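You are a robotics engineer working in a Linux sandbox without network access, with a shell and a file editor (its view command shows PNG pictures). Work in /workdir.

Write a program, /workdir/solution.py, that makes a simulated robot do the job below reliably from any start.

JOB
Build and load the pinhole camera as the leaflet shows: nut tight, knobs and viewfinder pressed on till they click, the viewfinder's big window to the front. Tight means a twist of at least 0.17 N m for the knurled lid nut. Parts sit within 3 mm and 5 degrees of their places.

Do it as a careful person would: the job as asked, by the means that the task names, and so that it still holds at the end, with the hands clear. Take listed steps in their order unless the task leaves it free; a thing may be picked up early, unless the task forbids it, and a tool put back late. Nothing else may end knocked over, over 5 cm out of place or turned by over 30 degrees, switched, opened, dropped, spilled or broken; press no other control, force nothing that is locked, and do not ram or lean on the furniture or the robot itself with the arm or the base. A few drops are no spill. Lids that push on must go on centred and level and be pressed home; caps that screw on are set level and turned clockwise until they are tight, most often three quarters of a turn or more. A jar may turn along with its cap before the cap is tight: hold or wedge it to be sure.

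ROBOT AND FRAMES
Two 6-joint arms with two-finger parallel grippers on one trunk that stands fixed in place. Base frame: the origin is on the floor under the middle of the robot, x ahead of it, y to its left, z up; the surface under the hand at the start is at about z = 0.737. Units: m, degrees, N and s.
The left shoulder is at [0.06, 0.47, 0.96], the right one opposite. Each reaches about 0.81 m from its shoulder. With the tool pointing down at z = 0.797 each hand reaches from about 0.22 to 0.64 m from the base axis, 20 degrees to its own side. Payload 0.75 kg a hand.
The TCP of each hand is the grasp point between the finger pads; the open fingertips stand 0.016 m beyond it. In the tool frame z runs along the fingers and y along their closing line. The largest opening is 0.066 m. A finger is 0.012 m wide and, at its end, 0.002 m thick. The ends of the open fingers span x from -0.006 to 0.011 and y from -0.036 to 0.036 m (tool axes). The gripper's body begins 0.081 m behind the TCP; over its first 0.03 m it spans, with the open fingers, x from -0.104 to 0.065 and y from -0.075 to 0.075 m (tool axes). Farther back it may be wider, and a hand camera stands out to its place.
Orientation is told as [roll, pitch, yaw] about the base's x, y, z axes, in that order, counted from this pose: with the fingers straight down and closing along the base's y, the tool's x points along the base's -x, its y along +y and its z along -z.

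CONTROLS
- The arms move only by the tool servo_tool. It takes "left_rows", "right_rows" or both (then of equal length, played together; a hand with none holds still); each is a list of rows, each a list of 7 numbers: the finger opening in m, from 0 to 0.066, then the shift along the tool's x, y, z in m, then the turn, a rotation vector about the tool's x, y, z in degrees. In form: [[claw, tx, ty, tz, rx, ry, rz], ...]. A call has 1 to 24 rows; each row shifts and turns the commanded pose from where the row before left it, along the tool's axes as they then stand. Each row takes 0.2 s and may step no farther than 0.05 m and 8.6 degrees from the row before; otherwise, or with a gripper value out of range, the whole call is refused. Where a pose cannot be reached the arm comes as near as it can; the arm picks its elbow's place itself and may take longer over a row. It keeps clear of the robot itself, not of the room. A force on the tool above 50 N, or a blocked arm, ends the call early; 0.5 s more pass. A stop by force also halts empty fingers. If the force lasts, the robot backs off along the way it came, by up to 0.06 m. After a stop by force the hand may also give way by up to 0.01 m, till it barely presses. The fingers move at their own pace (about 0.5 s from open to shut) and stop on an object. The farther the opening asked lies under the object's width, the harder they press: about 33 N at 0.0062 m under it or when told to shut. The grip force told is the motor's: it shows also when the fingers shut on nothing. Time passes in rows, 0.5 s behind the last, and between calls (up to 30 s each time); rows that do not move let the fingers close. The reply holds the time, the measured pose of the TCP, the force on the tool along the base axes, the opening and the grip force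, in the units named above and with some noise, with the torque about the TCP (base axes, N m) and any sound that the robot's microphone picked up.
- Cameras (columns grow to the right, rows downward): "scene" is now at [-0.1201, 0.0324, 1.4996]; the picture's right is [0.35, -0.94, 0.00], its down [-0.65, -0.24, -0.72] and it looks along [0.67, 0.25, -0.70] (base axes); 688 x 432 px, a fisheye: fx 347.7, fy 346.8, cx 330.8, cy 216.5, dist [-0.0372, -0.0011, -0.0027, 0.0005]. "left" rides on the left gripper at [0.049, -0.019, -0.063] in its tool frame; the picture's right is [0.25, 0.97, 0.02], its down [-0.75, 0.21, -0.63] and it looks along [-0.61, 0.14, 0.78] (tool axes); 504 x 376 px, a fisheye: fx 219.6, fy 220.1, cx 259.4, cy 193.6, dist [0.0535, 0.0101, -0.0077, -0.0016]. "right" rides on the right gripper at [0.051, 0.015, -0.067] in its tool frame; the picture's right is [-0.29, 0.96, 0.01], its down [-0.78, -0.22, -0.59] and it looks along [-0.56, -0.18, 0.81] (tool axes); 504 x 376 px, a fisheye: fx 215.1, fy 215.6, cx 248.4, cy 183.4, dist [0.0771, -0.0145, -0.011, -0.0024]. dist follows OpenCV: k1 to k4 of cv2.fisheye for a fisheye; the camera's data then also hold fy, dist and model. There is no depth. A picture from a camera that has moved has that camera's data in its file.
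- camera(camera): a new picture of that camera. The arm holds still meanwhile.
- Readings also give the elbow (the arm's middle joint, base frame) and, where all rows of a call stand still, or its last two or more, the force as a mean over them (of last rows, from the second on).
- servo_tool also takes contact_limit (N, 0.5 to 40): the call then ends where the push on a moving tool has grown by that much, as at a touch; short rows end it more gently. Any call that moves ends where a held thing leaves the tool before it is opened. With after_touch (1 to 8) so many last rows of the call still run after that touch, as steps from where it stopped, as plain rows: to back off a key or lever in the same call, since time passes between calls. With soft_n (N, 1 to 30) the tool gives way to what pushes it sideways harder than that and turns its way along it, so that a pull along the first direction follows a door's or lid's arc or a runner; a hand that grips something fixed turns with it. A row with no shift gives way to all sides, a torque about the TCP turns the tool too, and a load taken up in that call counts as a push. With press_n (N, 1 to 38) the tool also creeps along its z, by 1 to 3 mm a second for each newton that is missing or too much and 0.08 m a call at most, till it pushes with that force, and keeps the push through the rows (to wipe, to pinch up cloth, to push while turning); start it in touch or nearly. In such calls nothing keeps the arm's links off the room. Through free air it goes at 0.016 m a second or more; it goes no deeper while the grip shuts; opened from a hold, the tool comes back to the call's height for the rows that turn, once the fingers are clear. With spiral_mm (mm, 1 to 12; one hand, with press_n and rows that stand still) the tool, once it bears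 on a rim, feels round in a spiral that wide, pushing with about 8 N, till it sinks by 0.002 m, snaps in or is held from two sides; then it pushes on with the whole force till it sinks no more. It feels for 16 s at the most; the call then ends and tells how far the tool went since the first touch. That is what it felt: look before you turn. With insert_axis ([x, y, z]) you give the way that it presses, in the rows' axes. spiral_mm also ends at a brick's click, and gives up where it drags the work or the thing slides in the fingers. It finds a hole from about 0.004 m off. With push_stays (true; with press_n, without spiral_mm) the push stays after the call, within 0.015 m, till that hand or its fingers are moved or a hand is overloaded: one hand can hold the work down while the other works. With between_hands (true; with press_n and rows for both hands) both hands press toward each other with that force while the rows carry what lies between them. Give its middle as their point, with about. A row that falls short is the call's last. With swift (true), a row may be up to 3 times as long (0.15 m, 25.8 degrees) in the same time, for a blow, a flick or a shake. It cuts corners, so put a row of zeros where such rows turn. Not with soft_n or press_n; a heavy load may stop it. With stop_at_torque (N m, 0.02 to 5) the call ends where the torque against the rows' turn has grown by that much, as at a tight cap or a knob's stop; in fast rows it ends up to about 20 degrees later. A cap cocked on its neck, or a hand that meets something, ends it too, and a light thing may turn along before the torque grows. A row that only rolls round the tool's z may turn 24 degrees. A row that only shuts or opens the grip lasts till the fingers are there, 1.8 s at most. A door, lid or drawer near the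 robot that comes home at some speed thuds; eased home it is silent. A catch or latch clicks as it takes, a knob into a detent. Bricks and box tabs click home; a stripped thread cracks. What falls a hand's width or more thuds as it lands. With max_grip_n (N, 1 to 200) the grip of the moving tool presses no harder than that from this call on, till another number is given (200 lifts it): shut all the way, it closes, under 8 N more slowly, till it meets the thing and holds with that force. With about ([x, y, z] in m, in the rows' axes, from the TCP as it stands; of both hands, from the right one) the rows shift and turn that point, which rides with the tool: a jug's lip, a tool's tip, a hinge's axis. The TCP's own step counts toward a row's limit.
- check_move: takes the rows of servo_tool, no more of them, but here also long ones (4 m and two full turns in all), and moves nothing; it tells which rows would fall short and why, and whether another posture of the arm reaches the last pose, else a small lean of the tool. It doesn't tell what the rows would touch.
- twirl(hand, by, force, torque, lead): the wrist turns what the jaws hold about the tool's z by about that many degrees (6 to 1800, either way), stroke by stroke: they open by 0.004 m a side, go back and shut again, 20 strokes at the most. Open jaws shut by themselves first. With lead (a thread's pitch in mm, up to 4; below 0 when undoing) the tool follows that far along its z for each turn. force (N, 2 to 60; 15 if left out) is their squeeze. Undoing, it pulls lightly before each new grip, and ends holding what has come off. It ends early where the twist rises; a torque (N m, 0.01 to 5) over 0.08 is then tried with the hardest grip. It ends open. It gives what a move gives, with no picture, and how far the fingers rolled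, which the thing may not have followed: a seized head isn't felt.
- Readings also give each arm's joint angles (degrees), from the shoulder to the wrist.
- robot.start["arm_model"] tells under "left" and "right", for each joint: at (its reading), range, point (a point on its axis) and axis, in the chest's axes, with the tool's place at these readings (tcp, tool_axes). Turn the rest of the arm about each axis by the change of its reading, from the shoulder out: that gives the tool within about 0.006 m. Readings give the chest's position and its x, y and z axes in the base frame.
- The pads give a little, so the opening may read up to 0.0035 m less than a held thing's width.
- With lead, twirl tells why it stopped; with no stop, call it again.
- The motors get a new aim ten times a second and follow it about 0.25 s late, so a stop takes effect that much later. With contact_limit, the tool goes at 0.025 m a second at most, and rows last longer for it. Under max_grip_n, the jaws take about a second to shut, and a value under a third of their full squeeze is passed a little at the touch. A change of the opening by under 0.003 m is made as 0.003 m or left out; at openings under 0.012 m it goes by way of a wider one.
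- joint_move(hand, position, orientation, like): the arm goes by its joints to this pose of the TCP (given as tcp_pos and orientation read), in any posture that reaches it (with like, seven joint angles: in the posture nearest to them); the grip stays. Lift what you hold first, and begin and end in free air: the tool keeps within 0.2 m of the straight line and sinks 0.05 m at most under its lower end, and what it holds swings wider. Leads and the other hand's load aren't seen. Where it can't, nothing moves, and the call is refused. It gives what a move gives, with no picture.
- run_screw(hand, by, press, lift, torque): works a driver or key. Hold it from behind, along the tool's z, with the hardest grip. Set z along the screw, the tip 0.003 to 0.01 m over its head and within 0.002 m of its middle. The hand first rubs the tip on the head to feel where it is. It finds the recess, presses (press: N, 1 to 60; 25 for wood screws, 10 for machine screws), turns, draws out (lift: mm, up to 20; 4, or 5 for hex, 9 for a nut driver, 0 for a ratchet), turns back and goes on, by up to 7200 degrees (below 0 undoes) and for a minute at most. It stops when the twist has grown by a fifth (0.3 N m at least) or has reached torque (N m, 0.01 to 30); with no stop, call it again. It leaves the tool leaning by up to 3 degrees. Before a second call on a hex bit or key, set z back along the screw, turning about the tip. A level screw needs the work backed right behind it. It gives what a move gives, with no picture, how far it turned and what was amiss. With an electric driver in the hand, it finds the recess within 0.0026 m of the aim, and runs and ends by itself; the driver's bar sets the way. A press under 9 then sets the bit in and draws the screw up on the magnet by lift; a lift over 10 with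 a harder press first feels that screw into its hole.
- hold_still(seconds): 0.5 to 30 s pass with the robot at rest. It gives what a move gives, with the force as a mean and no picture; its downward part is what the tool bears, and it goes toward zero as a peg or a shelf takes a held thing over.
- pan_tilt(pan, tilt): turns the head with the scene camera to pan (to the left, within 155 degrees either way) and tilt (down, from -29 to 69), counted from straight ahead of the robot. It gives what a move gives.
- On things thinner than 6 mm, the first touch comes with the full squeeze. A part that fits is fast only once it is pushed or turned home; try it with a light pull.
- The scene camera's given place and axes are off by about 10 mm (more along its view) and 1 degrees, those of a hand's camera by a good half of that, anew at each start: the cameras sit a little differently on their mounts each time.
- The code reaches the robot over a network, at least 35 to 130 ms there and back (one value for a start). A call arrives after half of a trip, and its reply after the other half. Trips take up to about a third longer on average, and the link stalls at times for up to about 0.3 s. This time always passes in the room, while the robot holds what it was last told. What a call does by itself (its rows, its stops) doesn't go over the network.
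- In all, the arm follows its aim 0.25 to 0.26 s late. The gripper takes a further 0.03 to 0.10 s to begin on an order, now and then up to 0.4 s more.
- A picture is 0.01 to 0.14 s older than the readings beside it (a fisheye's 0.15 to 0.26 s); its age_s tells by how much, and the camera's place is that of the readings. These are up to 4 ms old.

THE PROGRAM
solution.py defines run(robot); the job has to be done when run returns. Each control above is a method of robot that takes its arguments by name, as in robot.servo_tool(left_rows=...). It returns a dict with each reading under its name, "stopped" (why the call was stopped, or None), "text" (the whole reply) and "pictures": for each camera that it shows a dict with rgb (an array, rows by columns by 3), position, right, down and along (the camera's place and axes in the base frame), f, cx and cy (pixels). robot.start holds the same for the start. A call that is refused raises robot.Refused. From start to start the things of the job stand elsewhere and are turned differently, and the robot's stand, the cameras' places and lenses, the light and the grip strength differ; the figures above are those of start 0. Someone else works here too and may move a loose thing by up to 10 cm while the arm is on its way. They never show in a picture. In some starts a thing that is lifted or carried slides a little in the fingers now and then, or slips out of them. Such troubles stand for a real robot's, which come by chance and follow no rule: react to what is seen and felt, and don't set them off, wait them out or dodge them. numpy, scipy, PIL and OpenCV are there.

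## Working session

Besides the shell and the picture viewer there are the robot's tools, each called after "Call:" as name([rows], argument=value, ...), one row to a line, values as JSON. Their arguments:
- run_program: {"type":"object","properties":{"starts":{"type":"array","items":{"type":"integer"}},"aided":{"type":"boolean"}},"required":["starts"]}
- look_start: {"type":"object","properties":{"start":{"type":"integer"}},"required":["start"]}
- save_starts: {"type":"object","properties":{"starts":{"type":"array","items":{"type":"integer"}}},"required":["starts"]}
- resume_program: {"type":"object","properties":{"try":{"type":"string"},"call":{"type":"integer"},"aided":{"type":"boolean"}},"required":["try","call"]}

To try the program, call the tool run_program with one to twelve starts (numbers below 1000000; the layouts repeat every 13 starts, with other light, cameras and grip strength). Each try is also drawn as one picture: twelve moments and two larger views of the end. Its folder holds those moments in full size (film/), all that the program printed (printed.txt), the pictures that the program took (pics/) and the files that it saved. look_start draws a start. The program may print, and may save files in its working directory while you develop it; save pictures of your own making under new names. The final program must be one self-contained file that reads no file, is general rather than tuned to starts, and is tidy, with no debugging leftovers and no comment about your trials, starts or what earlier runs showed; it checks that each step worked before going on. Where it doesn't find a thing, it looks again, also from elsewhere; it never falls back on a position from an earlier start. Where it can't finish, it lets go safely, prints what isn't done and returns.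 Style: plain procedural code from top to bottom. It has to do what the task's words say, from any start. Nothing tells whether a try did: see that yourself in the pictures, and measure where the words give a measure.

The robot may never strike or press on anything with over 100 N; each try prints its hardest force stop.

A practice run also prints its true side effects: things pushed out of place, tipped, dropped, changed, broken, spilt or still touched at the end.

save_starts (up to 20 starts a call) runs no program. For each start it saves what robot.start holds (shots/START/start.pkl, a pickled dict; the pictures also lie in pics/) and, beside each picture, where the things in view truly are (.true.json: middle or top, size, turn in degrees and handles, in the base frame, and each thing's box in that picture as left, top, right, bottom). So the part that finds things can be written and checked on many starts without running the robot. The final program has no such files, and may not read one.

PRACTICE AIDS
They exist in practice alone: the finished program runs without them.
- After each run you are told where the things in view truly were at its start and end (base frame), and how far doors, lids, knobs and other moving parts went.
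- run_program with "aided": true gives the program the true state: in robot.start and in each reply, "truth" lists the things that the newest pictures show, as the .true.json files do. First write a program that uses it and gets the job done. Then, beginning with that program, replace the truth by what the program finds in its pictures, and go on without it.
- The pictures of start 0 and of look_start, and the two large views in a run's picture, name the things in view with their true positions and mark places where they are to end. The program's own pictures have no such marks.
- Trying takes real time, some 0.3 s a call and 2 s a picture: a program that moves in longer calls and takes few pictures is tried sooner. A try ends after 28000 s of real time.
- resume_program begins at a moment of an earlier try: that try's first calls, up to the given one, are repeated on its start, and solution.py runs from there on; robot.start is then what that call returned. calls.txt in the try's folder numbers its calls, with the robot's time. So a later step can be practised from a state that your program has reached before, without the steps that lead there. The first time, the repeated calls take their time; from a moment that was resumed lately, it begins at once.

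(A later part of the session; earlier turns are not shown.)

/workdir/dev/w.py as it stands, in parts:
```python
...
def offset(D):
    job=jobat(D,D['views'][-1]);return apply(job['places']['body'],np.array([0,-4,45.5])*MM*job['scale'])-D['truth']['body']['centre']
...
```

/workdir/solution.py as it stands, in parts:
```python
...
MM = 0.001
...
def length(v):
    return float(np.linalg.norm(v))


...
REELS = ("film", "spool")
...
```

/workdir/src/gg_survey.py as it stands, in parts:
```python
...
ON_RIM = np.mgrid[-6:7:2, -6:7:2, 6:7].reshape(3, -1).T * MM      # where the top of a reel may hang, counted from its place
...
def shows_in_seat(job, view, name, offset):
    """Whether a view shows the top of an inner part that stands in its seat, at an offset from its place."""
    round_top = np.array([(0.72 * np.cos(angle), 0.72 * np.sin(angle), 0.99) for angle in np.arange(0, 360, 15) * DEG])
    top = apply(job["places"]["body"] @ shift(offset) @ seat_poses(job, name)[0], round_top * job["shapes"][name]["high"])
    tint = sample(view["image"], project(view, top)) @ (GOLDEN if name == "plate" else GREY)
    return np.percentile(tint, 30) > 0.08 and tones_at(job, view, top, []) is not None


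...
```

```bash
cd /workdir && sed -n 270,375p src/gg_survey.py; sed -n 215,275p src/j_seat.py
```

```text
    found = recognise_fallen(job, views, names, spot, 0.07, resting, on_body=True)
    note(" on body", len(views), found and (found["name"], round(found["share"], 2), round(found["area"] * 1e6), round(float(found["pose"][2, 2]), 1)))
    return found if found and is_on_body(job, found["name"], found["pose"]) else None


def is_on_body(job, name, pose):
    """Whether a part at a pose lies on the body or sticks in it."""
    skin = part_skin(job, name, pose)[:, :3]
    return name in SEATS and skin[:, 2].min() > job["table"] + 3 * MM and sunk_in_body(job, skin)[0].max() > -0.02


def shows_in_seat(job, view, name, offset):
    """Whether a view shows the top of an inner part that stands in its seat, at an offset from its place."""
    round_top = np.array([(0.72 * np.cos(angle), 0.72 * np.sin(angle), 0.99) for angle in np.arange(0, 360, 15) * DEG])
    top = apply(job["places"]["body"] @ shift(offset) @ seat_poses(job, name)[0], round_top * job["shapes"][name]["high"])
    tint = sample(view["image"], project(view, top)) @ (GOLDEN if name == "plate" else GREY)
    return np.percentile(tint, 30) > 0.08 and tones_at(job, view, top, []) is not None


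def hung_aside(job, view, name):
    """How far off the middle of its chamber a view shows a reel whose upper flange hangs on the rim."""
    return np.mean([offset for offset in ON_RIM if shows_in_seat(job, view, name, offset)] or [0 * X], 0) * (1, 1, 0)


def mask_in_chamber(job, views):
    """The pose of the mask if some views show its top bar in the rear chamber, upright or on its side. None if they don't."""
    body, size = job["places"]["body"], job["scale"] * MM
    x, y = np.mgrid[-31:31.1:0.5, 3:22.6:0.5]
    most, pose = 120, None
    for rest, height in ((UPRIGHT, 64), (ON_LEFT, 70)):
        points = apply(body, np.dstack([x, y, 0 * x + FLOOR + height]) * size)
        grey = np.all([sample(view["image"], project(view, points)) @ GREY > 0.05 for view in views], 0)
        blobs, count = ndimage.label(ndimage.maximum_filter1d(grey, 21, 0))
        for bar in (grey & (blobs == number) for number in range(1, count + 1)):
            if bar.sum() > most and np.ptp(x[bar]) > max(24, 3 * np.ptp(y[bar])):
                (slope, offset), middle = np.polyfit(x[bar], y[bar], 1), x[bar].min() + x[bar].max()
                place = shift(np.array([middle, offset + slope * middle, FLOOR + height / 2]) * size)
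                most, pose = bar.sum(), body @ place @ turn(Z * slope) @ rest @ shift(-job["shapes"]["mask"]["middle"])
    return pose


def count_as_fitted(job, name):
    """Take a part as a piece of the body from now on."""
    job["fitted"].append(name)
    set_scale(job, job["scale"])


def search_body(job):
    """Look over the body from four sides for a missing part that has fallen on it or into it."""
    spot = apply(job["places"]["body"], ((TOP + LID * ("lid" in job["fitted"])) * job["scale"] * MM + SPOT_HEIGHT) * Z)
    views, job["unknown_height"] = [], 1.8 * UNKNOWN_HEIGHT
    for hand in HANDS:
        make_way(job, hand)
        for side, slope in TOP_LOOKS + job["dice"].uniform(-8, 8, (2, 2)):
            bearing = heading(spot - SHOULDER[hand]) + SIDE[hand] * side * DEG
            views.append(look_at(job, hand, spot, 0.2, slope * DEG, bearing, ("body",), 0.01, wide=True))
    views, job["unknown_height"] = [view for view in views if view], 0.0
    views = [{**view, "pose": job["places"]["body"] @ inv(body) @ view["pose"]} if body is not None else view
             for view in views for body in [body_in(job, view)]]
    found = len(views) > 1 and recognise_on_body(job, views, spot)
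    if found:
        job["places"][found["name"]] = right_way_up(job, views, found["name"], found["pose"])
    for name in set(INSIDE) & set(missing(job)):
        sightings = [sum(shows_in_seat(job, view, name, offset) for view in views) for offset in (0 * X, *(ON_RIM if name in REELS else ()))]
        if max(sightings) > 1 and push_home(job, name):
            count_as_fitted(job, name)
    standing = mask_in_chamber(job, views) if "mask" in missing(job) and len(views) > 2 else None
    if standing is not None:
        job["places"]["mask"] = standing


def remoteness(job, spot):
    """From 0 to 1.5: how far a spot lies from where the missing things were last."""
    return min(float(np.clip(length((spot - job["last_seen"].get(name, spot))[:2]) / 0.2 - 0.6, 0, 1.5)) for name in missing(job))


def survey(job):
    """Sweep the table with both hands' cameras, then take a close look at whatever is not known yet.

    After three searches that led to no grip, all loose things are looked for anew: one may have been taken for another."""
    job["searches"] += 1
    if job["searches"] % 4 == 0:
        job["places"] = {name: pose for name, pose in job["places"].items() if name in ("body", "leaflet")}
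    sought, views, tried = missing(job), [], []
    print("Searching for the " + (", the ".join(sought) if len(sought) < len(SEATS) else "parts") + ".")
    for hand in HANDS:
        rise(job, hand, max(0.0, job["table"] + 0.12 - tool_pose(job, hand)[2, 3]))
    job["unknown_height"] = UNKNOWN_HEIGHT
    for hand in sorted(HANDS, key=lambda hand: -np.abs(job[hand]["q"] - PARKED).max()):
        make_way(job, hand)
        for x, y in SWEEP + job["dice"].uniform(-0.02, 0.02, (len(SWEEP), 2)):
            views.append(look_at(job, hand, np.array([x, -SIDE[hand] * y, job["table"]]), 0.33, 62 * DEG, SIDE[hand] * 10 * DEG, ("body",), 0.03))
    views = [view for view in views if view]
    find_leaflet(job, [job["overview"], *views])
    for holder in set(NESTS) & set(job["places"]):
        see_into(job, holder)
    while missing(job) and len(tried) < 2 * len(sought) + 7:
        spots = unexplained(job, views)[:len(sought) + 4] + tops(job) * (len(sought) <= 3)
        spots = [(sum(length(spot - other) < 0.02 for other in tried), spot, size) for spot, size in spots]
        visits, spot, size = min(spots, key=lambda option: option[0] + remoteness(job, option[1]), default=(3, None, 0))
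        if visits > 2:
            break
        name, close_views = identify(job, spot, size, job["dice"].uniform(0, np.pi) if visits else None)
        if name in NESTS:
            see_into(job, name)
        views += close_views
    """Check the body's place from where a hand is. If it has gone, find it and return the hand over it. Gives whether it is there."""
    if update_place(job, [snap(job, hand)], "body"):
        return True
    over = inv(job["places"]["body"]) @ tool_pose(job, hand)
    forget(job, "body")
    back = bring_body(job) and make_way(job, hand) and travel(job, hand, angles_for(job, hand, job["places"]["body"] @ over, 5 * DEG))
    return back and update_place(job, [snap(job, hand)], "body")


def tamp(job, hand, name, tool):
    """Push a part that was let go in its seat down with the fingertips. Gives by how much its top is felt to be too high.

    A reel that hangs on the rim is drawn to the middle of its chamber."""
    offset = 0 * X
    for leeway, force in ((0, 0), (MM, 0), (MM, 12)):
        set_claw(job, hand, 0 if name in SLIDES else 0.014)
        goal = touch_top(job, hand, name, tool, offset)
        if force:
            press(job, hand, force)
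        if landing(job, hand, goal, PAD)[0] > leeway:
            rub(job, hand, goal, PAD, MM, -leeway, 6)
        proud = landing(job, hand, goal, PAD)[0] - leeway
        note("  tamp", proud / MM)
        rise(job, hand, clearing_lift(job, hand))
        set_claw(job, hand, OPEN)
        if proud <= 0:
            break
        if name in REELS:
            offset = hung_aside(job, snap(job, hand), name)
            note("  hung", offset / MM)
    return proud


def drop_in(job, hand, seat, drop):
    """Lower a slide or a reel that has entered, let it go just over its seat and see that it is down."""
    arm, name = job[hand], job[hand]["holds"]
    if not lower(job, hand, seat, drop + 2 * MM):
        return False
    tool = tool_for(job, hand, seat, drop)
    if name in REELS:
        settle(job, hand, tool, apply(arm["held"], job["shapes"][name]["high"] * Z), 0.5 * MM, MM, 2 * MM)
    let_go(job, hand, clearing_lift(job, hand))
    if not stays_over_body(job, hand) or name in job["places"]:
        return False
    proud = tamp(job, hand, name, tool)
    if proud > 0:
        job["places"][name] = job["places"]["body"] @ shift((proud + 4.5 * MM) * Z) @ seat
    return proud <= 0


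def push_home(job, name):
    """Push down a part that has fallen into its own seat. Gives whether it is felt to be home."""
    seat = job["places"]["body"] @ seat_poses(job, name)[0]
    raised = {**job, "places": {**job["places"], name: shift(0.02 * Z) @ seat}}
    plan = plan_grasp(raised, name, lambda _, grasp: 9 * lean_of(seat @ grasp["pose"]))
    if not plan:
        return False
    hand, tool = plan["hand"], seat @ plan["pose"]
    over = make_way(job, hand) and travel(job, hand, angles_for(job, hand, shift(0.05 * Z) @ tool))
    return over and update_place(job, [snap(job, hand)], "body") and tamp(job, hand, name, tool) <= 0
```

```bash
cd /workdir && cat src/m_main.py; diff -r src /tmp/src_056 | head -150; wc -l src/*.py
```

```text
# ---------------------------------------------------------------- the job

def choose_work_spot(job):
    """Where to build the camera: between the arms, and off the holders, which have to stay where they are."""
    holders = np.vstack([np.zeros((1, 4))] + [part_skin(job, name, job["places"][name]) for name in NESTS if name in job["places"]])
    for x, y in sorted(np.mgrid[0:0.13:0.02, -0.1:0.11:0.02].reshape(2, -1).T, key=length):
        job["work_spot"] = shift(0.33 + x, y, job["table"]) @ turn(Z * -75 * DEG)
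        if not at_work_spot(job, holders):
            break


def body_is_at(job, pose):
    off = gap(job["places"]["body"], pose)
    return length(off[:2]) < 0.02 and length(off[3:]) < 8 * DEG


def body_goals(job):
    """Where to take the body, best first: to the work spot, near it, or if it has fallen over, with its stud toward an arm."""
    body, spot = job["places"]["body"], job["work_spot"]
    goals = [shift(ahead * X) @ spun(spot, yaw * DEG) for ahead in (0, 0.06, 0.12) for yaw in (0, 45, -45, 180, 135, -135, 90, -90)]
    for hand in () if is_upright(job, "body") else HANDS:
        lying = spun(body, heading(SHOULDER[hand] - spot[:3, 3]) - heading(body[:, 2]))
        goals.append(shift((spot[:3, 3] - apply(lying, job["shapes"]["body"]["middle"])) * (1, 1, 0)) @ lying)
    return [goal for goal in goals if not body_is_at(job, goal) and not crowded(job, "body", goal)]


def bring_body(job):
    """Clear the work spot and stand the body on it, turning it in stages if need be. Gives whether it is there."""
    empty = [hand for hand in HANDS if not job[hand]["holds"]]
    for attempt in range(16):
        for hand in empty:
            free_hand(job, hand)
        if "body" in missing(job) or attempt and len(missing(job)) > job["not_found"]:
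            survey(job)
        if "body" not in job["places"]:
            continue
        choose_work_spot(job)
        in_the_way = [name for name, pose in job["places"].items() if name in SEATS and at_work_spot(job, part_skin(job, name, pose))]
        plans = [(name, plan) for name in in_the_way for plan in [plan_grasp(job, name)] if plan]
        note("bring body", in_the_way, gap(job["places"]["body"], job["work_spot"]) / UNITS)
        if plans:
            move_part(job, *plans[0], plans[0][1]["hand"])
        elif body_is_at(job, job["work_spot"]):
            return True
        elif not move_body(job, body_goals(job)) and not make_room(job, "body") and not is_upright(job, "body"):
            rake(job, "body")
            forget(job, "body")
    return False


def has_body(job):
    """Whether the body is where it is believed to be, or can be found and brought back."""
    return "body" in job["places"] or bring_body(job)


def get_ready(job):
    """Calibrate on the body, find all parts and bring the body between the arms."""
    for hand in HANDS:
        park(job, hand)
    if not any(spot_body(job, pan) and study_body(job, FIRST_LOOKS) for pan in (0, 12, -12)):
        return False
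    survey(job)
    return any(bring_body(job) and study_body(job, CLOSE_LOOKS) for _ in range(3)) and bring_body(job)


def is_upright(job, name):
    up = job["places"][name][2, 2]
    return (abs(up) if name == "nut" else up) > 0.9


def suits(job, hand, name):
    """Whether a part's seat lies about as near to one arm as to the other, or nearer."""
    seat = apply(job["places"]["body"], np.array(SEATS[name][0]) * job["scale"] * MM)
    return length(seat - SHOULDER[hand]) < length(seat - SHOULDER[OTHER[hand]]) + 0.03


def make_room(job, name):
    """Take the nearest loose thing away from a part that lies too cramped to be reached. The body only steps aside for a while."""
    skin = part_skin(job, name, job["places"][name])[:, :3]
    gaps = {other: distance_to(job["shapes"][other], pose, skin).min() + 0.03 * (other == "body")
            for other, pose in job["places"].items() if other in ("body", *SEATS) and other != name and not holder_of(job, other)}
    for other in sorted(gaps, key=gaps.get):
        plan = gaps[other] < 0.1 and plan_grasp(job, other)
        note("make room", name, other, gaps[other] / MM, bool(plan))
        if plan and other == "body":
            steps = sorted(np.mgrid[0:0.13:0.04, -0.32:0.33:0.04].reshape(2, -1).T, key=length)
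            goals = [shift(x, y, 0) @ spun(job["work_spot"], yaw * DEG) for x, y in steps for yaw in (0, 40, -40)]
            goals = [goal for goal in goals if distance_to(job["shapes"]["body"], goal, skin).min() > 0.08 and not crowded(job, "body", goal)]
            move_body(job, [goal for goal in goals if in_work_area(part_skin(job, "body", goal)).all()][:12])
            if "body" in job["places"] and not plan_grasp(job, name) and rake(job, name):
                forget(job, name)
                survey(job)
            return bring_body(job)
        if plan:
            return move_part(job, other, plan, plan["hand"])
    return False


def bring_nearer(job, name):
    """Stand a part where it is easier to take or to see, or rake it that way."""
    plan = not holder_of(job, name) and plan_grasp(job, name)
    if plan:
        fitter = plan["hand"] if is_upright(job, name) else OTHER[plan["hand"]]
        return move_part(job, name, plan, plan["hand"] if suits(job, fitter, name) else OTHER[plan["hand"]])
    inside = holder_of(job, name) or distance_to(job["shapes"]["body"], job["places"]["body"], job["places"][name][None, :3, 3])[0] < 0
    if not inside and not rake(job, name):
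        make_room(job, name)
    return forget(job, name)


def fetch(job, name):
    """Take the next step toward holding a part in a grip that suits its seat."""
    if name == "mask" and sunk_in_body(job, part_skin(job, name, job["places"][name])[:, :3])[0].min() > -6 * MM:
        return fish_out(job, name)
    if name in job["either_way"]:
        check_way_round(job, name)
        return name in job["either_way"] and name in job["places"] and bring_nearer(job, name)
    plan = plan_grasp(job, name, lambda hand, grasp: seating_cost(job, hand, name, grasp))
    if not plan and (holder_of(job, name) or not is_upright(job, name)):
        takes = {hand: top_grasps(job, OTHER[hand], name) for hand in HANDS}
        plan = plan_grasp(job, name, lambda hand, grasp: 0 if plan_meeting(job, hand, name, grasp, takes[hand])[0] < np.inf else np.inf)
    note("fetch", name, plan and (plan["hand"], round(float(plan["cost"]), 2), round(lean_of(job["places"][name] @ plan["pose"]) / DEG)))
    return pick(job, name, plan) if plan else bring_nearer(job, name)


def assign_knobs(job):
    """The knobs are alike: give one that must be passed across, to turn it over, the seat on the taking hand's side."""
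    if all(name in job["places"] for name in ("body", *KNOBS)):
        lying = [name for name in KNOBS if not is_upright(job, name)]
        if len(lying) == 1 and suits(job, nearest_first(job["places"][lying[0]][:3, 3])[0], lying[0]):
            job["places"].update(zip(KNOBS, [job["places"][name] for name in KNOBS[::-1]]))


def seat_part(job, hand):
    """Bring the held part home, or to the other hand if this grip doesn't suit. Gives whether it is home."""
    name = job[hand]["holds"]
    _, seat, drop = best_seating(job, hand, name, grasp_of(job, hand), 5 * DEG)
    note("seat", name, hand, seat is not None, drop)
    if seat is None:
        if not hand_over(job, hand):
            free_hand(job, hand)
        return False
    if not enter(job, hand, seat):
        return False
    park(job, OTHER[hand])
    if name in DROPPED_IN:
        return drop_in(job, hand, seat, drop)
    return press_on(job, hand, seat) if name in PRESSED_ON else lay_on(job, hand, seat)


def fit_part(job, name):
    """Find a part, take it and fit it, going back a step where one fails. Gives whether it is fitted."""
    assign_knobs(job)
    for _ in range(24):
        if name in job["fitted"] or not has_body(job):
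            break
        for hand in HANDS:
            if job[hand]["holds"] and not still_holds(job, hand):
                free_hand(job, hand)
        holding = [hand for hand in HANDS if job[hand]["holds"] == name]
        if not holding and name not in job["places"]:
            survey(job)
        elif not holding:
            fetch(job, name)
        elif seat_part(job, holding[0]) and has_body(job):
            count_as_fitted(job, name)
            update_place(job, [snap(job, holding[0])], "body")
    note("FITTED" * (name in job["fitted"]), name, rel_truth(job, name))
    return name in job["fitted"]


def run(robot):
    job = new_job(robot)
    to_do = [f"fit the {name}" for name in SEATS]
    to_do.insert(to_do.index("fit the nut") + 1, "tighten the nut")
    try:
        for name in SEATS if get_ready(job) else ():
            if not fit_part(job, name):
                break
            to_do.remove(f"fit the {name}")
            if name == "nut":
                if not any(has_body(job) and tighten_nut(job, attempt) for attempt in range(4)):
                    break
                to_do.remove("tighten the nut")
    except robot.Refused as refusal:
        print("The robot refused a move:", refusal)
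    for hand in HANDS:
        free_hand(job, hand)
        lay_down(job, hand)
    for hand in HANDS * 2:
        park(job, hand)
    print("Not done: " + ", ".join(to_do) + "." if to_do else "The camera is built and loaded.")
diff -r src/gg_survey.py /tmp/src_056/gg_survey.py
8d7
< ON_RIM = np.mgrid[-6:7:2, -6:7:2, 6:7].reshape(3, -1).T * MM      # where the top of a reel may hang, counted from its place
135,136d133
<             if names[row] == "plate" and found["share"] > 0.6:          # its brass may look just like the holder's wood
<                 score = max(score, 0.56)
281,282c278,279
< def shows_in_seat(job, view, name, offset):
<     """Whether a view shows the top of an inner part that stands in its seat, at an offset from its place."""
---
> def shows_in_seat(job, view, name, proud):
>     """Whether a view shows the top of an inner part that stands in its seat, too high by some amount."""
284c281
<     top = apply(job["places"]["body"] @ shift(offset) @ seat_poses(job, name)[0], round_top * job["shapes"][name]["high"])
---
>     top = apply(job["places"]["body"] @ seat_poses(job, name)[0], round_top * job["shapes"][name]["high"] + proud * Z)
286,291c283
<     return np.percentile(tint, 30) > 0.08 and tones_at(job, view, top, []) is not None
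< 
< 
< def hung_aside(job, view, name):
<     """How far off the middle of its chamber a view shows a reel whose upper flange hangs on the rim."""
<     return np.mean([offset for offset in ON_RIM if shows_in_seat(job, view, name, offset)] or [0 * X], 0) * (1, 1, 0)
---
>     return tones_at(job, view, top, []) is not None and np.percentile(tint, 30) > 0.08
333c325
<         sightings = [sum(shows_in_seat(job, view, name, offset) for view in views) for offset in (0 * X, *(ON_RIM if name in REELS else ()))]
---
>         sightings = [sum(shows_in_seat(job, view, name, proud) for view in views) for proud in (0, 6 * MM * (name in REELS))]
diff -r src/j_seat.py /tmp/src_056/j_seat.py
181,184c181,182
< def touch_top(job, hand, name, tool, offset=0 * X):
<     """Set the fingertips lightly on a part that was let go in its seat, or whose top is off that by some offset.
< 
<     Gives their pose if the part were in line and just too high."""
---
> def touch_top(job, hand, name, tool):
>     """Set the fingertips lightly on a part that was let go in its seat. Gives their pose if the part were just too high."""
189,191c187,188
<     aim = shift(job["places"]["body"][:3, :3] @ offset) @ goal
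<     glide(job, hand, shift(7 * MM * Z) @ aim, 0.004, free=False)
<     settle(job, hand, aim, PAD, MM, 6 * MM, 4 * MM, 6)
---
>     glide(job, hand, shift(7 * MM * Z) @ goal, 0.004, free=False)
>     settle(job, hand, goal, PAD, MM, 6 * MM, 4 * MM, 6)
225,228c222,223
<     """Push a part that was let go in its seat down with the fingertips. Gives by how much its top is felt to be too high.
< 
<     A reel that hangs on the rim is drawn to the middle of its chamber."""
<     offset = 0 * X
---
>     """Push a part that was let go in its seat down with the fingertips. Gives by how much its top is felt to be too high."""
>     set_claw(job, hand, 0 if name in SLIDES else 0.014)
230,231c225
<         set_claw(job, hand, 0 if name in SLIDES else 0.014)
<         goal = touch_top(job, hand, name, tool, offset)
---
>         goal = touch_top(job, hand, name, tool)
239d232
<         set_claw(job, hand, OPEN)
242,244c235
<         if name in REELS:
<             offset = hung_aside(job, snap(job, hand), name)
<             note("  hung", offset / MM)
---
>     set_claw(job, hand, OPEN)
    79 src/a_geom.py
    98 src/b_shapes.py
   163 src/c_vision.py
   246 src/d_arm.py
   188 src/e_look.py
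   247 src/f_space.py
   259 src/g_find.py
   382 src/gg_survey.py
   164 src/h_grasp.py
   357 src/i_handle.py
    68 src/ii_over.py
   282 src/j_seat.py
   213 src/k_fasten.py
   192 src/m_main.py
  2938 total
```

```bash
cd /workdir && cat dev/ed.py | head -20; python3 - <<'EOF'
import re
p='src/gg_survey.py'
s=open(p).read()
old="""        sightings = [sum(shows_in_seat(job, view, name, offset) for view in views) for offset in (0 * X, *(ON_RIM if name in REELS else ()))]
"""
new="""        offsets = [0 * X] + [offset for offset in ON_RIM if name in REELS and length(offset[:2]) < 3 * MM]
        sightings = [sum(shows_in_seat(job, view, name, offset) for view in views) for offset in offsets]
"""
assert s.count(old)==1
open(p,'w').write(s.replace(old,new))
EOF
python3 build.py && python3 dev/lint.py && cp solution.py /tmp/final_e.py && rm -rf /tmp/src_058 && cp -r src /tmp/src_058 && wc -l solution.py && grep -n "truth\|note(\|open(\|pickle\|start0\|np.save\|imwrite" solution.py | head; head -40 solution.py
```

```text
import os;os.chdir('/workdir')
def sub(f,*pairs):
    s=open(f).read()
    for a,b in zip(pairs[::2],pairs[1::2]):
        assert a in s,(f,a); s=s.replace(a,b)
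    open(f,'w').write(s)
def between(f,a,b,new):
    s=open(f).read();i=s.index(a);j=s.index(b,i) if b else len(s);open(f,'w').write(s[:i]+new+s[j:])
2915 lines
unused {'run'} | long lines 0 | lines 2915
2915 solution.py
import cv2
import numpy as np
from scipy import ndimage
from scipy.optimize import least_squares, linear_sum_assignment
from scipy.spatial.distance import cdist
from scipy.spatial.transform import Rotation

MM = 0.001
DEG = np.pi / 180
X, Y, Z = np.eye(3)
HANDS = ("left", "right")
OTHER = {"left": "right", "right": "left"}


# ---------------------------------------------------------------- poses (4 x 4 matrices)

def unit(v):
    v = np.asarray(v, float)
    return v / np.maximum(np.linalg.norm(v, axis=-1, keepdims=True), 1e-12)


def length(v):
    return float(np.linalg.norm(v))


def shift(x, y=None, z=None):
    pose = np.eye(4)
    pose[:3, 3] = x if y is None else (x, y, z)
    return pose


def turn(vector):
    pose = np.eye(4)
    pose[:3, :3] = cv2.Rodrigues(np.array(vector, float))[0]
    return pose


def frame(x_axis, y_axis, z_axis, origin):
    pose = np.eye(4)
    pose[:3] = np.column_stack([x_axis, y_axis, z_axis, origin])
```

Call:
run_program(starts=[139,140,141,142,144,145,146,147,148,149])

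```text
start 139: the program ran to its end; ended at 1966 s after 960 calls; force stops 0; side effects: none; picture: runs/058_start139/film.png
truly, at the start (base frame, m): pinhole camera body middle [0.577, 0.067, 0.792], turned -20.0 degrees; film roll middle [0.645, 0.188, 0.777], turned -105.0 degrees; empty spool middle [0.568, -0.254, 0.777], turned -175.0 degrees; frame mask middle [0.614, 0.342, 0.782], turned 91.0 degrees; pinhole plate middle [0.572, 0.341, 0.782], turned -89.0 degrees; shutter slide middle [0.526, 0.341, 0.784], turned -89.0 degrees; camera lid middle [0.679, -0.237, 0.754], turned 113.0 degrees; knurled lid nut middle [0.528, -0.158, 0.753], turned -16.0 degrees; winding knob middle [0.448, -0.196, 0.765], turned 169.0 degrees; winding knob middle [0.436, -0.237, 0.765], turned 30.0 degrees; viewfinder middle [0.454, 0.042, 0.758], turned 73.0 degrees; knob holder middle [0.442, -0.217, 0.756], turned -107.0 degrees; slide holder middle [0.571, 0.341, 0.755], turned -89.0 degrees
truly, at the end (base frame, m): pinhole camera body middle [0.317, 0.0, 0.792], turned -74.0 degrees; shutter slide middle [0.29, -0.007, 0.8], turned -74.0 degrees; camera lid middle [0.32, 0.002, 0.824], turned -74.0 degrees; knurled lid nut middle [0.318, 0.001, 0.831], turned -40.0 degrees; winding knob middle [0.31, 0.056, 0.825], turned 158.0 degrees; winding knob middle [0.341, -0.049, 0.825], turned 64.0 degrees; viewfinder middle [0.312, 0.029, 0.835], turned -74.0 degrees
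Searching for the parts.
The left hand has lost the body.
Searching for the body.
The nut holds against a twist of 0.30 N m.
The camera is built and loaded.

start 140: the program ran to its end; ended at 2176 s after 1104 calls; force stops 0; side effects: none; picture: runs/058_start140/film.png
truly, at the start (base frame, m): pinhole camera body middle [0.541, 0.093, 0.796], turned 27.0 degrees; film roll middle [0.434, -0.296, 0.781], turned -48.0 degrees; empty spool middle [0.408, 0.137, 0.781], turned 92.0 degrees; frame mask middle [0.514, 0.291, 0.786], turned 64.0 degrees; pinhole plate middle [0.473, 0.312, 0.786], turned -116.0 degrees; shutter slide middle [0.432, 0.332, 0.788], turned -116.0 degrees; camera lid middle [0.656, -0.265, 0.757], turned 52.0 degrees; knurled lid nut middle [0.461, -0.06, 0.756], turned 67.0 degrees; winding knob middle [0.474, -0.158, 0.768], turned 180.0 degrees; winding knob middle [0.454, -0.198, 0.768], turned -121.0 degrees; knob holder middle [0.464, -0.178, 0.759], turned -117.0 degrees; slide holder middle [0.474, 0.311, 0.758], turned -116.0 degrees
truly, at the end (base frame, m): pinhole camera body middle [0.322, 0.008, 0.796], turned -74.0 degrees; shutter slide middle [0.293, 0.0, 0.804], turned -74.0 degrees; camera lid middle [0.325, 0.009, 0.83], turned -74.0 degrees; knurled lid nut middle [0.323, 0.008, 0.837], turned 61.0 degrees; winding knob middle [0.347, -0.044, 0.831], turned -151.0 degrees; winding knob middle [0.316, 0.065, 0.831], turned -124.0 degrees; viewfinder middle [0.317, 0.037, 0.841], turned -74.0 degrees; slide holder middle [0.473, 0.312, 0.758], turned -116.0 degrees
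Searching for the parts.
The nut holds against a twist of 0.30 N m.
The camera is built and loaded.

start 141: the program ran to its end; ended at 2136 s after 1043 calls; force stops 0; side effects: none; picture: runs/058_start141/film.png
truly, at the start (base frame, m): pinhole camera body middle [0.435, -0.299, 0.786], turned 92.0 degrees; film roll middle [0.381, 0.046, 0.771], turned -98.0 degrees; empty spool middle [0.517, -0.105, 0.771], turned -12.0 degrees; frame mask middle [0.559, 0.206, 0.776], turned 90.0 degrees; pinhole plate middle [0.513, 0.207, 0.776], turned -90.0 degrees; shutter slide middle [0.468, 0.207, 0.778], turned -92.0 degrees; camera lid middle [0.755, -0.321, 0.747], turned 21.0 degrees; winding knob middle [0.533, -0.29, 0.754], turned -51.0 degrees; winding knob middle [0.509, -0.385, 0.758], turned 170.0 degrees; viewfinder middle [0.614, 0.104, 0.751], turned -10.0 degrees; slide holder middle [0.515, 0.207, 0.748], turned -90.0 degrees; knob holder middle [0.514, -0.364, 0.749], turned -102.0 degrees
truly, at the end (base frame, m): pinhole camera body middle [0.322, 0.005, 0.786], turned -76.0 degrees; shutter slide middle [0.294, -0.002, 0.795], turned -76.0 degrees; camera lid middle [0.325, 0.006, 0.82], turned -76.0 degrees; knurled lid nut middle [0.323, 0.006, 0.827], turned -64.0 degrees; winding knob middle [0.318, 0.062, 0.821], turned 127.0 degrees; winding knob middle [0.345, -0.047, 0.821], turned -147.0 degrees; viewfinder middle [0.319, 0.034, 0.831], turned -77.0 degrees
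Searching for the parts.
The nut holds against a twist of 0.31 N m.
The camera is built and loaded.

start 142: the program ran to its end; ended at 2095 s after 1075 calls; force stops 0; side effects: none; picture: runs/058_start142/film.png
truly, at the start (base frame, m): pinhole camera body middle [0.452, -0.082, 0.791], turned -7.0 degrees; film roll middle [0.625, -0.181, 0.776], turned 51.0 degrees; empty spool middle [0.557, 0.209, 0.776], turned 126.0 degrees; frame mask middle [0.454, 0.227, 0.781], turned 149.0 degrees; pinhole plate middle [0.431, 0.189, 0.781], turned -31.0 degrees; shutter slide middle [0.408, 0.151, 0.783], turned 149.0 degrees; camera lid middle [0.702, -0.287, 0.751], turned -67.0 degrees; winding knob middle [0.568, -0.293, 0.763], turned 69.0 degrees; winding knob middle [0.603, -0.323, 0.763], turned -93.0 degrees; viewfinder middle [0.532, 0.096, 0.755], turned -166.0 degrees; slide holder middle [0.431, 0.188, 0.752], turned -31.0 degrees
truly, at the end (base frame, m): pinhole camera body middle [0.329, 0.001, 0.791], turned -73.0 degrees; shutter slide middle [0.3, -0.008, 0.8], turned -73.0 degrees; camera lid middle [0.333, 0.002, 0.826], turned -73.0 degrees; knurled lid nut middle [0.331, 0.002, 0.833], turned -77.0 degrees; winding knob middle [0.356, -0.052, 0.827], turned 110.0 degrees; winding knob middle [0.322, 0.06, 0.827], turned 10.0 degrees; viewfinder middle [0.324, 0.031, 0.838], turned -74.0 degrees
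Searching for the parts.
The nut holds against a twist of 0.34 N m.
The camera is built and loaded.

start 144: the program ran to its end; ended at 1888 s after 969 calls; force stops 0; side effects: none; picture: runs/058_start144/film.png
truly, at the start (base frame, m): pinhole camera body middle [0.374, 0.069, 0.785], turned -111.0 degrees; film roll middle [0.61, 0.034, 0.771], turned -104.0 degrees; empty spool middle [0.424, -0.004, 0.771], turned 93.0 degrees; frame mask middle [0.632, 0.28, 0.776], turned 83.0 degrees; pinhole plate middle [0.586, 0.286, 0.776], turned -97.0 degrees; shutter slide middle [0.541, 0.292, 0.778], turned -98.0 degrees; camera lid middle [0.652, -0.403, 0.747], turned -11.0 degrees; knurled lid nut middle [0.498, -0.026, 0.746], turned 40.0 degrees; winding knob middle [0.577, -0.236, 0.758], turned 46.0 degrees; winding knob middle [0.569, -0.28, 0.758], turned 76.0 degrees; viewfinder middle [0.578, 0.203, 0.75], turned -105.0 degrees; knob holder middle [0.573, -0.258, 0.749], turned -100.0 degrees
truly, at the end (base frame, m): pinhole camera body middle [0.325, 0.001, 0.785], turned -75.0 degrees; shutter slide middle [0.298, -0.007, 0.794], turned -75.0 degrees; camera lid middle [0.329, 0.001, 0.819], turned -75.0 degrees; knurled lid nut middle [0.327, 0.001, 0.826], turned -111.0 degrees; winding knob middle [0.321, 0.057, 0.82], turned 26.0 degrees; winding knob middle [0.35, -0.052, 0.82], turned 102.0 degrees; viewfinder middle [0.322, 0.029, 0.83], turned -76.0 degrees
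Searching for the parts.
The nut holds against a twist of 0.30 N m.
The camera is built and loaded.

start 145: the program ran to its end; ended at 2108 s after 1045 calls; force stops 0; side effects: none; picture: runs/058_start145/film.png
truly, at the start (base frame, m): pinhole camera body middle [0.434, -0.195, 0.797], turned -56.0 degrees; film roll middle [0.557, 0.422, 0.782], turned -116.0 degrees; empty spool middle [0.488, 0.138, 0.782], turned 10.0 degrees; frame mask middle [0.472, 0.257, 0.787], turned 89.0 degrees; pinhole plate middle [0.424, 0.257, 0.787], turned -91.0 degrees; shutter slide middle [0.376, 0.258, 0.789], turned -91.0 degrees; camera lid middle [0.661, -0.184, 0.756], turned -74.0 degrees; knurled lid nut middle [0.581, -0.075, 0.755], turned -113.0 degrees; winding knob middle [0.402, -0.041, 0.764], turned 165.0 degrees; winding knob middle [0.563, -0.215, 0.768], turned -94.0 degrees; viewfinder middle [0.554, 0.18, 0.76], turned 40.0 degrees; slide holder middle [0.426, 0.257, 0.757], turned -91.0 degrees; knob holder middle [0.557, -0.192, 0.758], turned -75.0 degrees
truly, at the end (base frame, m): pinhole camera body middle [0.327, 0.006, 0.797], turned -76.0 degrees; shutter slide middle [0.297, -0.002, 0.806], turned -75.0 degrees; camera lid middle [0.331, 0.006, 0.833], turned -76.0 degrees; knurled lid nut middle [0.328, 0.006, 0.84], turned -76.0 degrees; winding knob middle [0.322, 0.065, 0.834], turned -59.0 degrees; winding knob middle [0.352, -0.05, 0.834], turned -63.0 degrees; viewfinder middle [0.323, 0.036, 0.845], turned -75.0 degrees
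Searching for the parts.
The nut holds against a twist of 0.33 N m.
The camera is built and loaded.

start 146: the program ran to its end; ended at 2307 s after 1181 calls; force stops 0; side effects: none; picture: runs/058_start146/film.png
truly, at the start (base frame, m): pinhole camera body middle [0.583, 0.104, 0.795], turned 177.0 degrees; film roll middle [0.395, -0.006, 0.78], turned 176.0 degrees; empty spool middle [0.568, -0.056, 0.78], turned 156.0 degrees; frame mask middle [0.445, 0.289, 0.785], turned 93.0 degrees; pinhole plate middle [0.4, 0.286, 0.785], turned -87.0 degrees; shutter slide middle [0.354, 0.283, 0.787], turned -87.0 degrees; camera lid middle [0.381, -0.195, 0.756], turned -69.0 degrees; knurled lid nut middle [0.544, -0.017, 0.755], turned 89.0 degrees; winding knob middle [0.549, -0.222, 0.763], turned -129.0 degrees; winding knob middle [0.642, -0.202, 0.767], turned 179.0 degrees; viewfinder middle [0.523, 0.192, 0.76], turned -165.0 degrees; slide holder middle [0.401, 0.286, 0.757], turned -87.0 degrees; knob holder middle [0.627, -0.185, 0.758], turned -48.0 degrees
truly, at the end (base frame, m): pinhole camera body middle [0.333, 0.001, 0.795], turned -78.0 degrees; shutter slide middle [0.304, -0.005, 0.804], turned -78.0 degrees; camera lid middle [0.336, 0.001, 0.829], turned -78.0 degrees; knurled lid nut middle [0.334, 0.001, 0.836], turned 71.0 degrees; winding knob middle [0.331, 0.058, 0.83], turned -146.0 degrees; winding knob middle [0.354, -0.053, 0.83], turned -149.0 degrees; viewfinder middle [0.33, 0.03, 0.84], turned -78.0 degrees; slide holder middle [0.401, 0.286, 0.757], turned -87.0 degrees
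Searching for the parts.
The nut holds against a twist of 0.27 N m.
The camera is built and loaded.

start 147: the program ran to its end; ended at 2443 s after 1178 calls; force stops 0; side effects: none; picture: runs/058_start147/film.png
truly, at the start (base frame, m): pinhole camera body middle [0.552, 0.106, 0.792], turned -47.0 degrees; film roll middle [0.471, -0.213, 0.776], turned -53.0 degrees; empty spool middle [0.405, -0.029, 0.776], turned -118.0 degrees; frame mask middle [0.605, 0.432, 0.782], turned 113.0 degrees; pinhole plate middle [0.563, 0.414, 0.782], turned -67.0 degrees; shutter slide middle [0.523, 0.398, 0.784], turned 113.0 degrees; camera lid middle [0.329, 0.08, 0.751], turned -117.0 degrees; knurled lid nut middle [0.579, -0.029, 0.75], turned -20.0 degrees; winding knob middle [0.495, -0.148, 0.758], turned -142.0 degrees; winding knob middle [0.444, -0.16, 0.763], turned -132.0 degrees; viewfinder middle [0.459, 0.237, 0.755], turned 22.0 degrees; knob holder middle [0.442, -0.137, 0.753], turned -85.0 degrees
truly, at the end (base frame, m): pinhole camera body middle [0.318, -0.004, 0.792], turned -75.0 degrees; shutter slide middle [0.289, -0.012, 0.801], turned -75.0 degrees; camera lid middle [0.322, -0.003, 0.828], turned -75.0 degrees; knurled lid nut middle [0.32, -0.004, 0.835], turned -51.0 degrees; winding knob middle [0.313, 0.056, 0.829], turned -159.0 degrees; winding knob middle [0.344, -0.059, 0.829], turned -106.0 degrees; viewfinder middle [0.314, 0.027, 0.84], turned -75.0 degrees
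Searching for the parts.
Searching for the nut.
The nut holds against a twist of 0.34 N m.
The camera is built and loaded.

start 148: the program ran to its end; ended at 2046 s after 1034 calls; force stops 0; side effects: none; picture: runs/058_start148/film.png
truly, at the start (base frame, m): pinhole camera body middle [0.56, 0.028, 0.785], turned -1.0 degrees; film roll middle [0.657, 0.125, 0.771], turned 71.0 degrees; empty spool middle [0.416, 0.113, 0.771], turned -15.0 degrees; frame mask middle [0.571, 0.314, 0.776], turned -120.0 degrees; pinhole plate middle [0.536, 0.335, 0.776], turned -120.0 degrees; shutter slide middle [0.5, 0.356, 0.778], turned 60.0 degrees; camera lid middle [0.6, -0.241, 0.748], turned -105.0 degrees; winding knob middle [0.468, -0.189, 0.758], turned 21.0 degrees; winding knob middle [0.485, -0.228, 0.758], turned -78.0 degrees; viewfinder middle [0.542, 0.123, 0.751], turned 15.0 degrees; knob holder middle [0.477, -0.208, 0.75], turned -67.0 degrees
truly, at the end (base frame, m): pinhole camera body middle [0.327, -0.004, 0.785], turned -77.0 degrees; shutter slide middle [0.3, -0.01, 0.793], turned -77.0 degrees; camera lid middle [0.33, -0.003, 0.817], turned -77.0 degrees; knurled lid nut middle [0.328, -0.004, 0.824], turned 152.0 degrees; winding knob middle [0.324, 0.051, 0.818], turned 144.0 degrees; winding knob middle [0.348, -0.055, 0.818], turned -58.0 degrees; viewfinder middle [0.324, 0.024, 0.828], turned -77.0 degrees
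Searching for the parts.
The nut holds against a twist of 0.27 N m.
The camera is built and loaded.

start 149: the program ran to its end; ended at 1971 s after 1015 calls; force stops 0; side effects: none; picture: runs/058_start149/film.png
truly, at the start (base frame, m): pinhole camera body middle [0.499, 0.166, 0.788], turned 109.0 degrees; film roll middle [0.732, 0.355, 0.773], turned -72.0 degrees; empty spool middle [0.722, -0.263, 0.773], turned -102.0 degrees; frame mask middle [0.5, 0.384, 0.778], turned 120.0 degrees; pinhole plate middle [0.461, 0.361, 0.778], turned -60.0 degrees; shutter slide middle [0.417, 0.336, 0.78], turned -60.0 degrees; camera lid middle [0.632, 0.118, 0.748], turned 114.0 degrees; knurled lid nut middle [0.463, -0.053, 0.747], turned 46.0 degrees; winding knob middle [0.538, -0.191, 0.759], turned 62.0 degrees; winding knob middle [0.561, -0.232, 0.759], turned 1.0 degrees; viewfinder middle [0.624, 0.285, 0.752], turned 36.0 degrees; knob holder middle [0.549, -0.212, 0.75], turned -61.0 degrees; slide holder middle [0.46, 0.361, 0.749], turned -60.0 degrees
truly, at the end (base frame, m): pinhole camera body middle [0.321, 0.001, 0.788], turned -81.0 degrees; shutter slide middle [0.291, -0.003, 0.797], turned -81.0 degrees; camera lid middle [0.325, 0.002, 0.823], turned -81.0 degrees; knurled lid nut middle [0.322, 0.002, 0.831], turned -85.0 degrees; winding knob middle [0.34, -0.055, 0.825], turned 87.0 degrees; winding knob middle [0.322, 0.062, 0.825], turned 131.0 degrees; viewfinder middle [0.32, 0.033, 0.836], turned -92.0 degrees; slide holder middle [0.459, 0.36, 0.749], turned -60.0 degrees
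Searching for the parts.
The nut holds against a twist of 0.34 N m.
The camera is built and loaded.
```

```bash
cd /workdir && python3 dev/inside.py 058 && cp /tmp/a.png /tmp/inside058.png; cat src/k_fasten.py
```

```text
# ---------------------------------------------------------------- the nut and the parts that click on

NUT_TORQUE = 0.2                # N m beyond the wrist's friction, in three readings running: the 0.17 asked for and a margin
NUT_OPENING = 0.034


def reach_to(job, hand, goal, within=1.5 * MM):
    """Move the fingertips straight to a pose at any lean, correcting the miss a few times. Gives whether they got near."""
    glide(job, hand, goal, 0.006)
    for _ in range(8):
        miss = gap(tool_pose(job, hand) @ shift(PAD), goal @ shift(PAD))
        if length(miss[:3]) < within:
            break
        slopes = arm_jacobian(hand, job[hand]["q"] + job[hand]["offsets"], PAD) * np.repeat([1, 0.05], 3)[:, None]
        step = np.linalg.solve(slopes.T @ slopes + np.diag([9e-3, 2e-2, 3e-3, 1e-4, 1e-4, 1e-5]), slopes.T @ (miss * np.repeat([1, 0.05], 3)))
        drive(job, hand, [job[hand]["q"] + step], joints=np.abs(step) * np.linalg.norm(slopes, axis=0) > 0.4 * within)
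    note("  reach", miss / UNITS)
    return length(apply(goal, PAD) - apply(tool_pose(job, hand), PAD)) < 2.5 * within


def steadying_plans(job):
    """Ways for one hand to hold the body's nearer end from the side while the other turns the nut, with most room to turn first.

    Each names the holding hand, its grip, and the other's pose round the nut, both in the body's frame."""
    body, size = job["places"]["body"], job["scale"] * MM
    stud = shift(np.array(SEATS["nut"][0]) * size + 6 * MM * Z)
    on_stud = [stud @ tool_axes(0, 0, spin * DEG) @ shift(-PAD) for spin in range(0, 360, 15)]
    plans = []
    for helper, spin, lean in [(hand, spin, lean) for hand in HANDS for spin in (180, 0) for lean in (65, 58, 72, 50, 44)]:
        end, turner = np.sign(apply(inv(body), SHOULDER[helper])[0]), OTHER[helper]
        grasp = shift(np.array([62 * end, 0, 48]) * size) @ tool_axes(heading(-end * X), lean * DEG, spin * DEG) @ shift(-PAD)
        outside, inside = (angles_for(job, helper, body @ grasp @ shift(-back * Z)) for back in (0.04, 0))
        if outside is None or inside is None:
            continue
        coming, holding = arm_skin(job, helper, outside), arm_skin(job, helper, inside)
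        rolls = [(balls_apart(arm_skin(job, turner, q), holding), abs(q[5]), pose)
                 for pose in on_stud for q in [angles_for(job, turner, body @ pose)] if q is not None]
        least = min(room_clearance(job, np.vstack([coming, holding])), clearance(job, coming), clearance(job, holding, ("body",)))
        if rolls and least > 4 * MM:
            _, _, pose = max(rolls, key=lambda option: min(option[0], 0.03) - 0.005 * option[1])
            plans.append({"helper": helper, "grasp": grasp, "on_stud": pose, "free": sum(room > 0.012 for room, _, _ in rolls)})
    plans.sort(key=lambda plan: -min(plan["free"], 20))
    return [plan for plan in plans if plan["free"] >= 0.6 * plans[0]["free"]]


def steady_body(job, hand, grasp):
    """Take hold of the body's end. Gives whether the hand has it."""
    if not travel(job, hand, angles_for(job, hand, job["places"]["body"] @ grasp @ shift(-0.04 * Z))):
        return False
    update_place(job, [snap(job, hand)], "body")
    reach_to(job, hand, job["places"]["body"] @ grasp @ shift(-0.022 * Z))
    reach_to(job, hand, job["places"]["body"] @ grasp, 2.5 * MM)
    set_claw(job, hand, 0)
    pause(job, hand, 2)
    note("  steady", hand, lean_of(grasp) / DEG, job[hand]["width"] / MM)
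    return abs(job[hand]["width"] - 55 * MM * job["scale"]) < 4 * MM


def leave_body(job, hand):
    if job[hand]["claw"] == 0:
        set_claw(job, hand, OPEN)
        glide(job, hand, tool_pose(job, hand) @ shift(-0.045 * Z), 0.006)


def twist(job, hand):
    """The torque with which the wrist turns the tool clockwise: the lesser of its reading and of what the joint's lag tells."""
    arm = job[hand]
    by_lag = SIDE[hand] * (arm["aim_q"] - arm["lead"] - arm["q"])[5] * STIFFNESS[5]
    return float(min(-tool_pose(job, hand)[:3, 2] @ job["reading"][hand + "_ft_torque"], by_lag))


def roll(job, hand, angle):
    """Turn the tool clockwise about the middle of its pads, with the wrist alone."""
    arm = job[hand]
    q, step = arm["aim_q"] + arm["offsets"], np.eye(6)[5] * SIDE[hand] * angle
    drift = apply(arm_pose(hand, q), PAD) - apply(arm_pose(hand, q + step), PAD)
    step[3:5] = np.linalg.lstsq(arm_jacobian(hand, q + step, PAD)[:2, 3:5], drift[:2], rcond=0.1)[0]
    return send(job, hand, [arm["aim_q"] + step] * 2)


def free_roll(job, hand, way):
    """How far the tool can be rolled one way before it meets its limit or the other arm."""
    least = min(10 * MM, arms_apart(job, hand, job[hand]["q"]) - 2 * MM)
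    for angle in np.arange(10, 350, 10) * DEG:
        turned = job[hand]["q"] + np.eye(6)[5] * SIDE[hand] * way * angle
        if turned[5] * SIDE[hand] * way > HIGHEST[5] or arms_apart(job, hand, turned) < least:
            break
    return angle - 10 * DEG


def has_nut(job, hand):
    return abs(job[hand]["width"] - 20.5 * MM * job["scale"]) < 2.8 * MM


def grip_nut(job, hand, level):
    """Roll the open hand back and take a new grip on the nut, with the fingertips at a height. Gives whether it has it."""
    roll(job, hand, -free_roll(job, hand, -1))
    pause(job, hand, 2)
    update_place(job, [snap(job, hand)], "body", 2)
    stud = apply(job["places"]["body"], np.array(SEATS["nut"][0]) * job["scale"] * MM)
    goal = shift(*stud[:2], level) @ tool_axes(heading(-tool_pose(job, hand)[:, 0]), 0, 0) @ shift(-PAD)
    settle(job, hand, goal, PAD, 0.9 * MM, 0, 1.2 * MM, 14)
    height, miss, _ = landing(job, hand, goal, PAD)
    note("  nut grip", height / MM, miss[:2] / MM)
    if abs(height) < 2.2 * MM and length(miss[:2]) < 2.5 * MM:
        relax(job, hand)
        set_claw(job, hand, 0)
        pause(job, hand, 2)
    return has_nut(job, hand)


def turn_nut(job, hand, idle):
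    """Turn the held nut clockwise till the twist rises or the wrist is at its end. Gives the angle, and the lasting twist."""
    room, turned, twists = free_roll(job, hand, 1), 0.0, [0.0] * 4
    while turned < room and has_nut(job, hand) and min(twists[-3:]) < 1.3 * NUT_TORQUE and min(twists[-5:]) < NUT_TORQUE:
        step = (1 if twists[-1] > 1.3 * NUT_TORQUE else 3 if twists[-1] > 0.5 * NUT_TORQUE or len(twists) < 6 else 9) * DEG
        if not roll(job, hand, min(step, room - turned + DEG)):
            break
        turned += step
        twists.append(twist(job, hand) - idle)
    note("  stroke", idle, turned / DEG, np.round(twists[-7:], 2) * 100, max(twists), job[hand]["width"] / MM)
    return turned, float(ndimage.minimum_filter(twists, 3, mode="constant").max())


def screw_down(job, hand):
    """From around the nut, screw it down stroke by stroke till two grips running find it tight. Gives whether they did."""
    rub_free = 4.8 * MM
    sink(job, hand, 12 * MM)
    level = apply(tool_pose(job, hand), PAD)[2] + rub_free
    note("  lid felt", apply(inv(job["places"]["body"]) @ tool_pose(job, hand), PAD)[2] / MM - (TOP + LID) * job["scale"])
    sink(job, hand, -rub_free)
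    roll(job, hand, -min(40 * DEG, free_roll(job, hand, -1)))
    idle = float(np.clip(np.mean([twist(job, hand) * roll(job, hand, 3 * DEG) for _ in range(10)][2:]), 0, 0.1))
    found_tight = 0
    for _ in range(14):
        if grip_nut(job, hand, level):
            turned, lasting = turn_nut(job, hand, idle)
            found_tight = found_tight * (turned < 45 * DEG) + (lasting > NUT_TORQUE)
        relax(job, hand)
        lost = job[hand]["width"] < 0.012
        set_claw(job, hand, NUT_OPENING)
        if found_tight == 2:
            print(f"The nut holds against a twist of {lasting:.2f} N m.")
            return True
        if lost:
            break
    return False


def tighten_nut(job, attempt):
    """Hold the body with one hand and screw the nut down with the other, each attempt in another way. Gives whether it is tight."""
    plans = steadying_plans(job)
    if not plans:
        forget(job, "body")
        return False
    plan = plans[attempt % len(plans)]
    hand = OTHER[plan["helper"]]
    make_way(job, hand)
    views = look_round(job, hand, angles_for(job, hand, shift(0.03 * Z) @ job["places"]["body"] @ plan["on_stud"]))
    if not views or not update_place(job, views, "body"):
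        forget(job, "body")
        return False
    tight = False
    if steady_body(job, plan["helper"], plan["grasp"]) and update_place(job, [snap(job, hand)], "body"):
        set_claw(job, hand, NUT_OPENING)
        tight = come_down(job, hand, job["places"]["body"] @ plan["on_stud"]) and screw_down(job, hand)
        rise(job, hand, 0.03)
        set_claw(job, hand, OPEN)
    leave_body(job, plan["helper"])
    note("TIGHT", tight, rel_truth(job, "nut"))
    return tight


def stir(job, hand, radius):
    """Lead the fingertips twice round a small circle, on whatever they bear on."""
    arm = job[hand]
    slopes = arm_jacobian(hand, arm["q"] + arm["offsets"], PAD)
    ring = [wrist_step(slopes, np.array([np.cos(a), np.sin(a), -0.5, 0, 0, 0]) * radius) for a in np.linspace(0, 4 * np.pi, 19)]
    send(job, hand, [arm["aim_q"] + step for step in ring + [0, 0]], 0.004)


def poke(job, hand, name, tool):
    """Press on the top of a part that stands in its seat, with shut fingers, till it clicks or as hard as any fit needs.

    A knob that doesn't click may stand on the rim of its reel's socket; rocking it works its foot in."""
    set_claw(job, hand, 0)
    for attempt in range(3):
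        touch_top(job, hand, name, tool)
        if attempt and name in KNOBS:
            stir(job, hand, (1.5 + attempt) * MM)
        press(job, hand, 41)
        rise(job, hand, 0.03)
        if clicked(job):
            break
    set_claw(job, hand, OPEN)


def press_on(job, hand, seat):
    """Press a knob or the viewfinder that has entered home, and let it go. Gives whether it clicked.

    It is pressed in the grip only as hard as the pads hold it without sliding."""
    name, tool = job[hand]["holds"], tool_for(job, hand, seat, 3 * MM)
    rub(job, hand, tool, job[hand]["held"][:3, 3], 0.4 * MM, 0, 5)
    press(job, hand, 27)
    for opening in () if clicked(job) else (release_opening(job[hand]["held_width"]), 0):    # it settles, and is squared again
        set_claw(job, hand, opening)
        relax(job, hand)
    let_go(job, hand)
    if not clicked(job) and stays_over_body(job, hand) and name not in job["places"]:
        poke(job, hand, name, tool)
        if not clicked(job):
            job["places"][name] = job["places"]["body"] @ shift(2.5 * MM * Z) @ seat
    return clicked(job)
```

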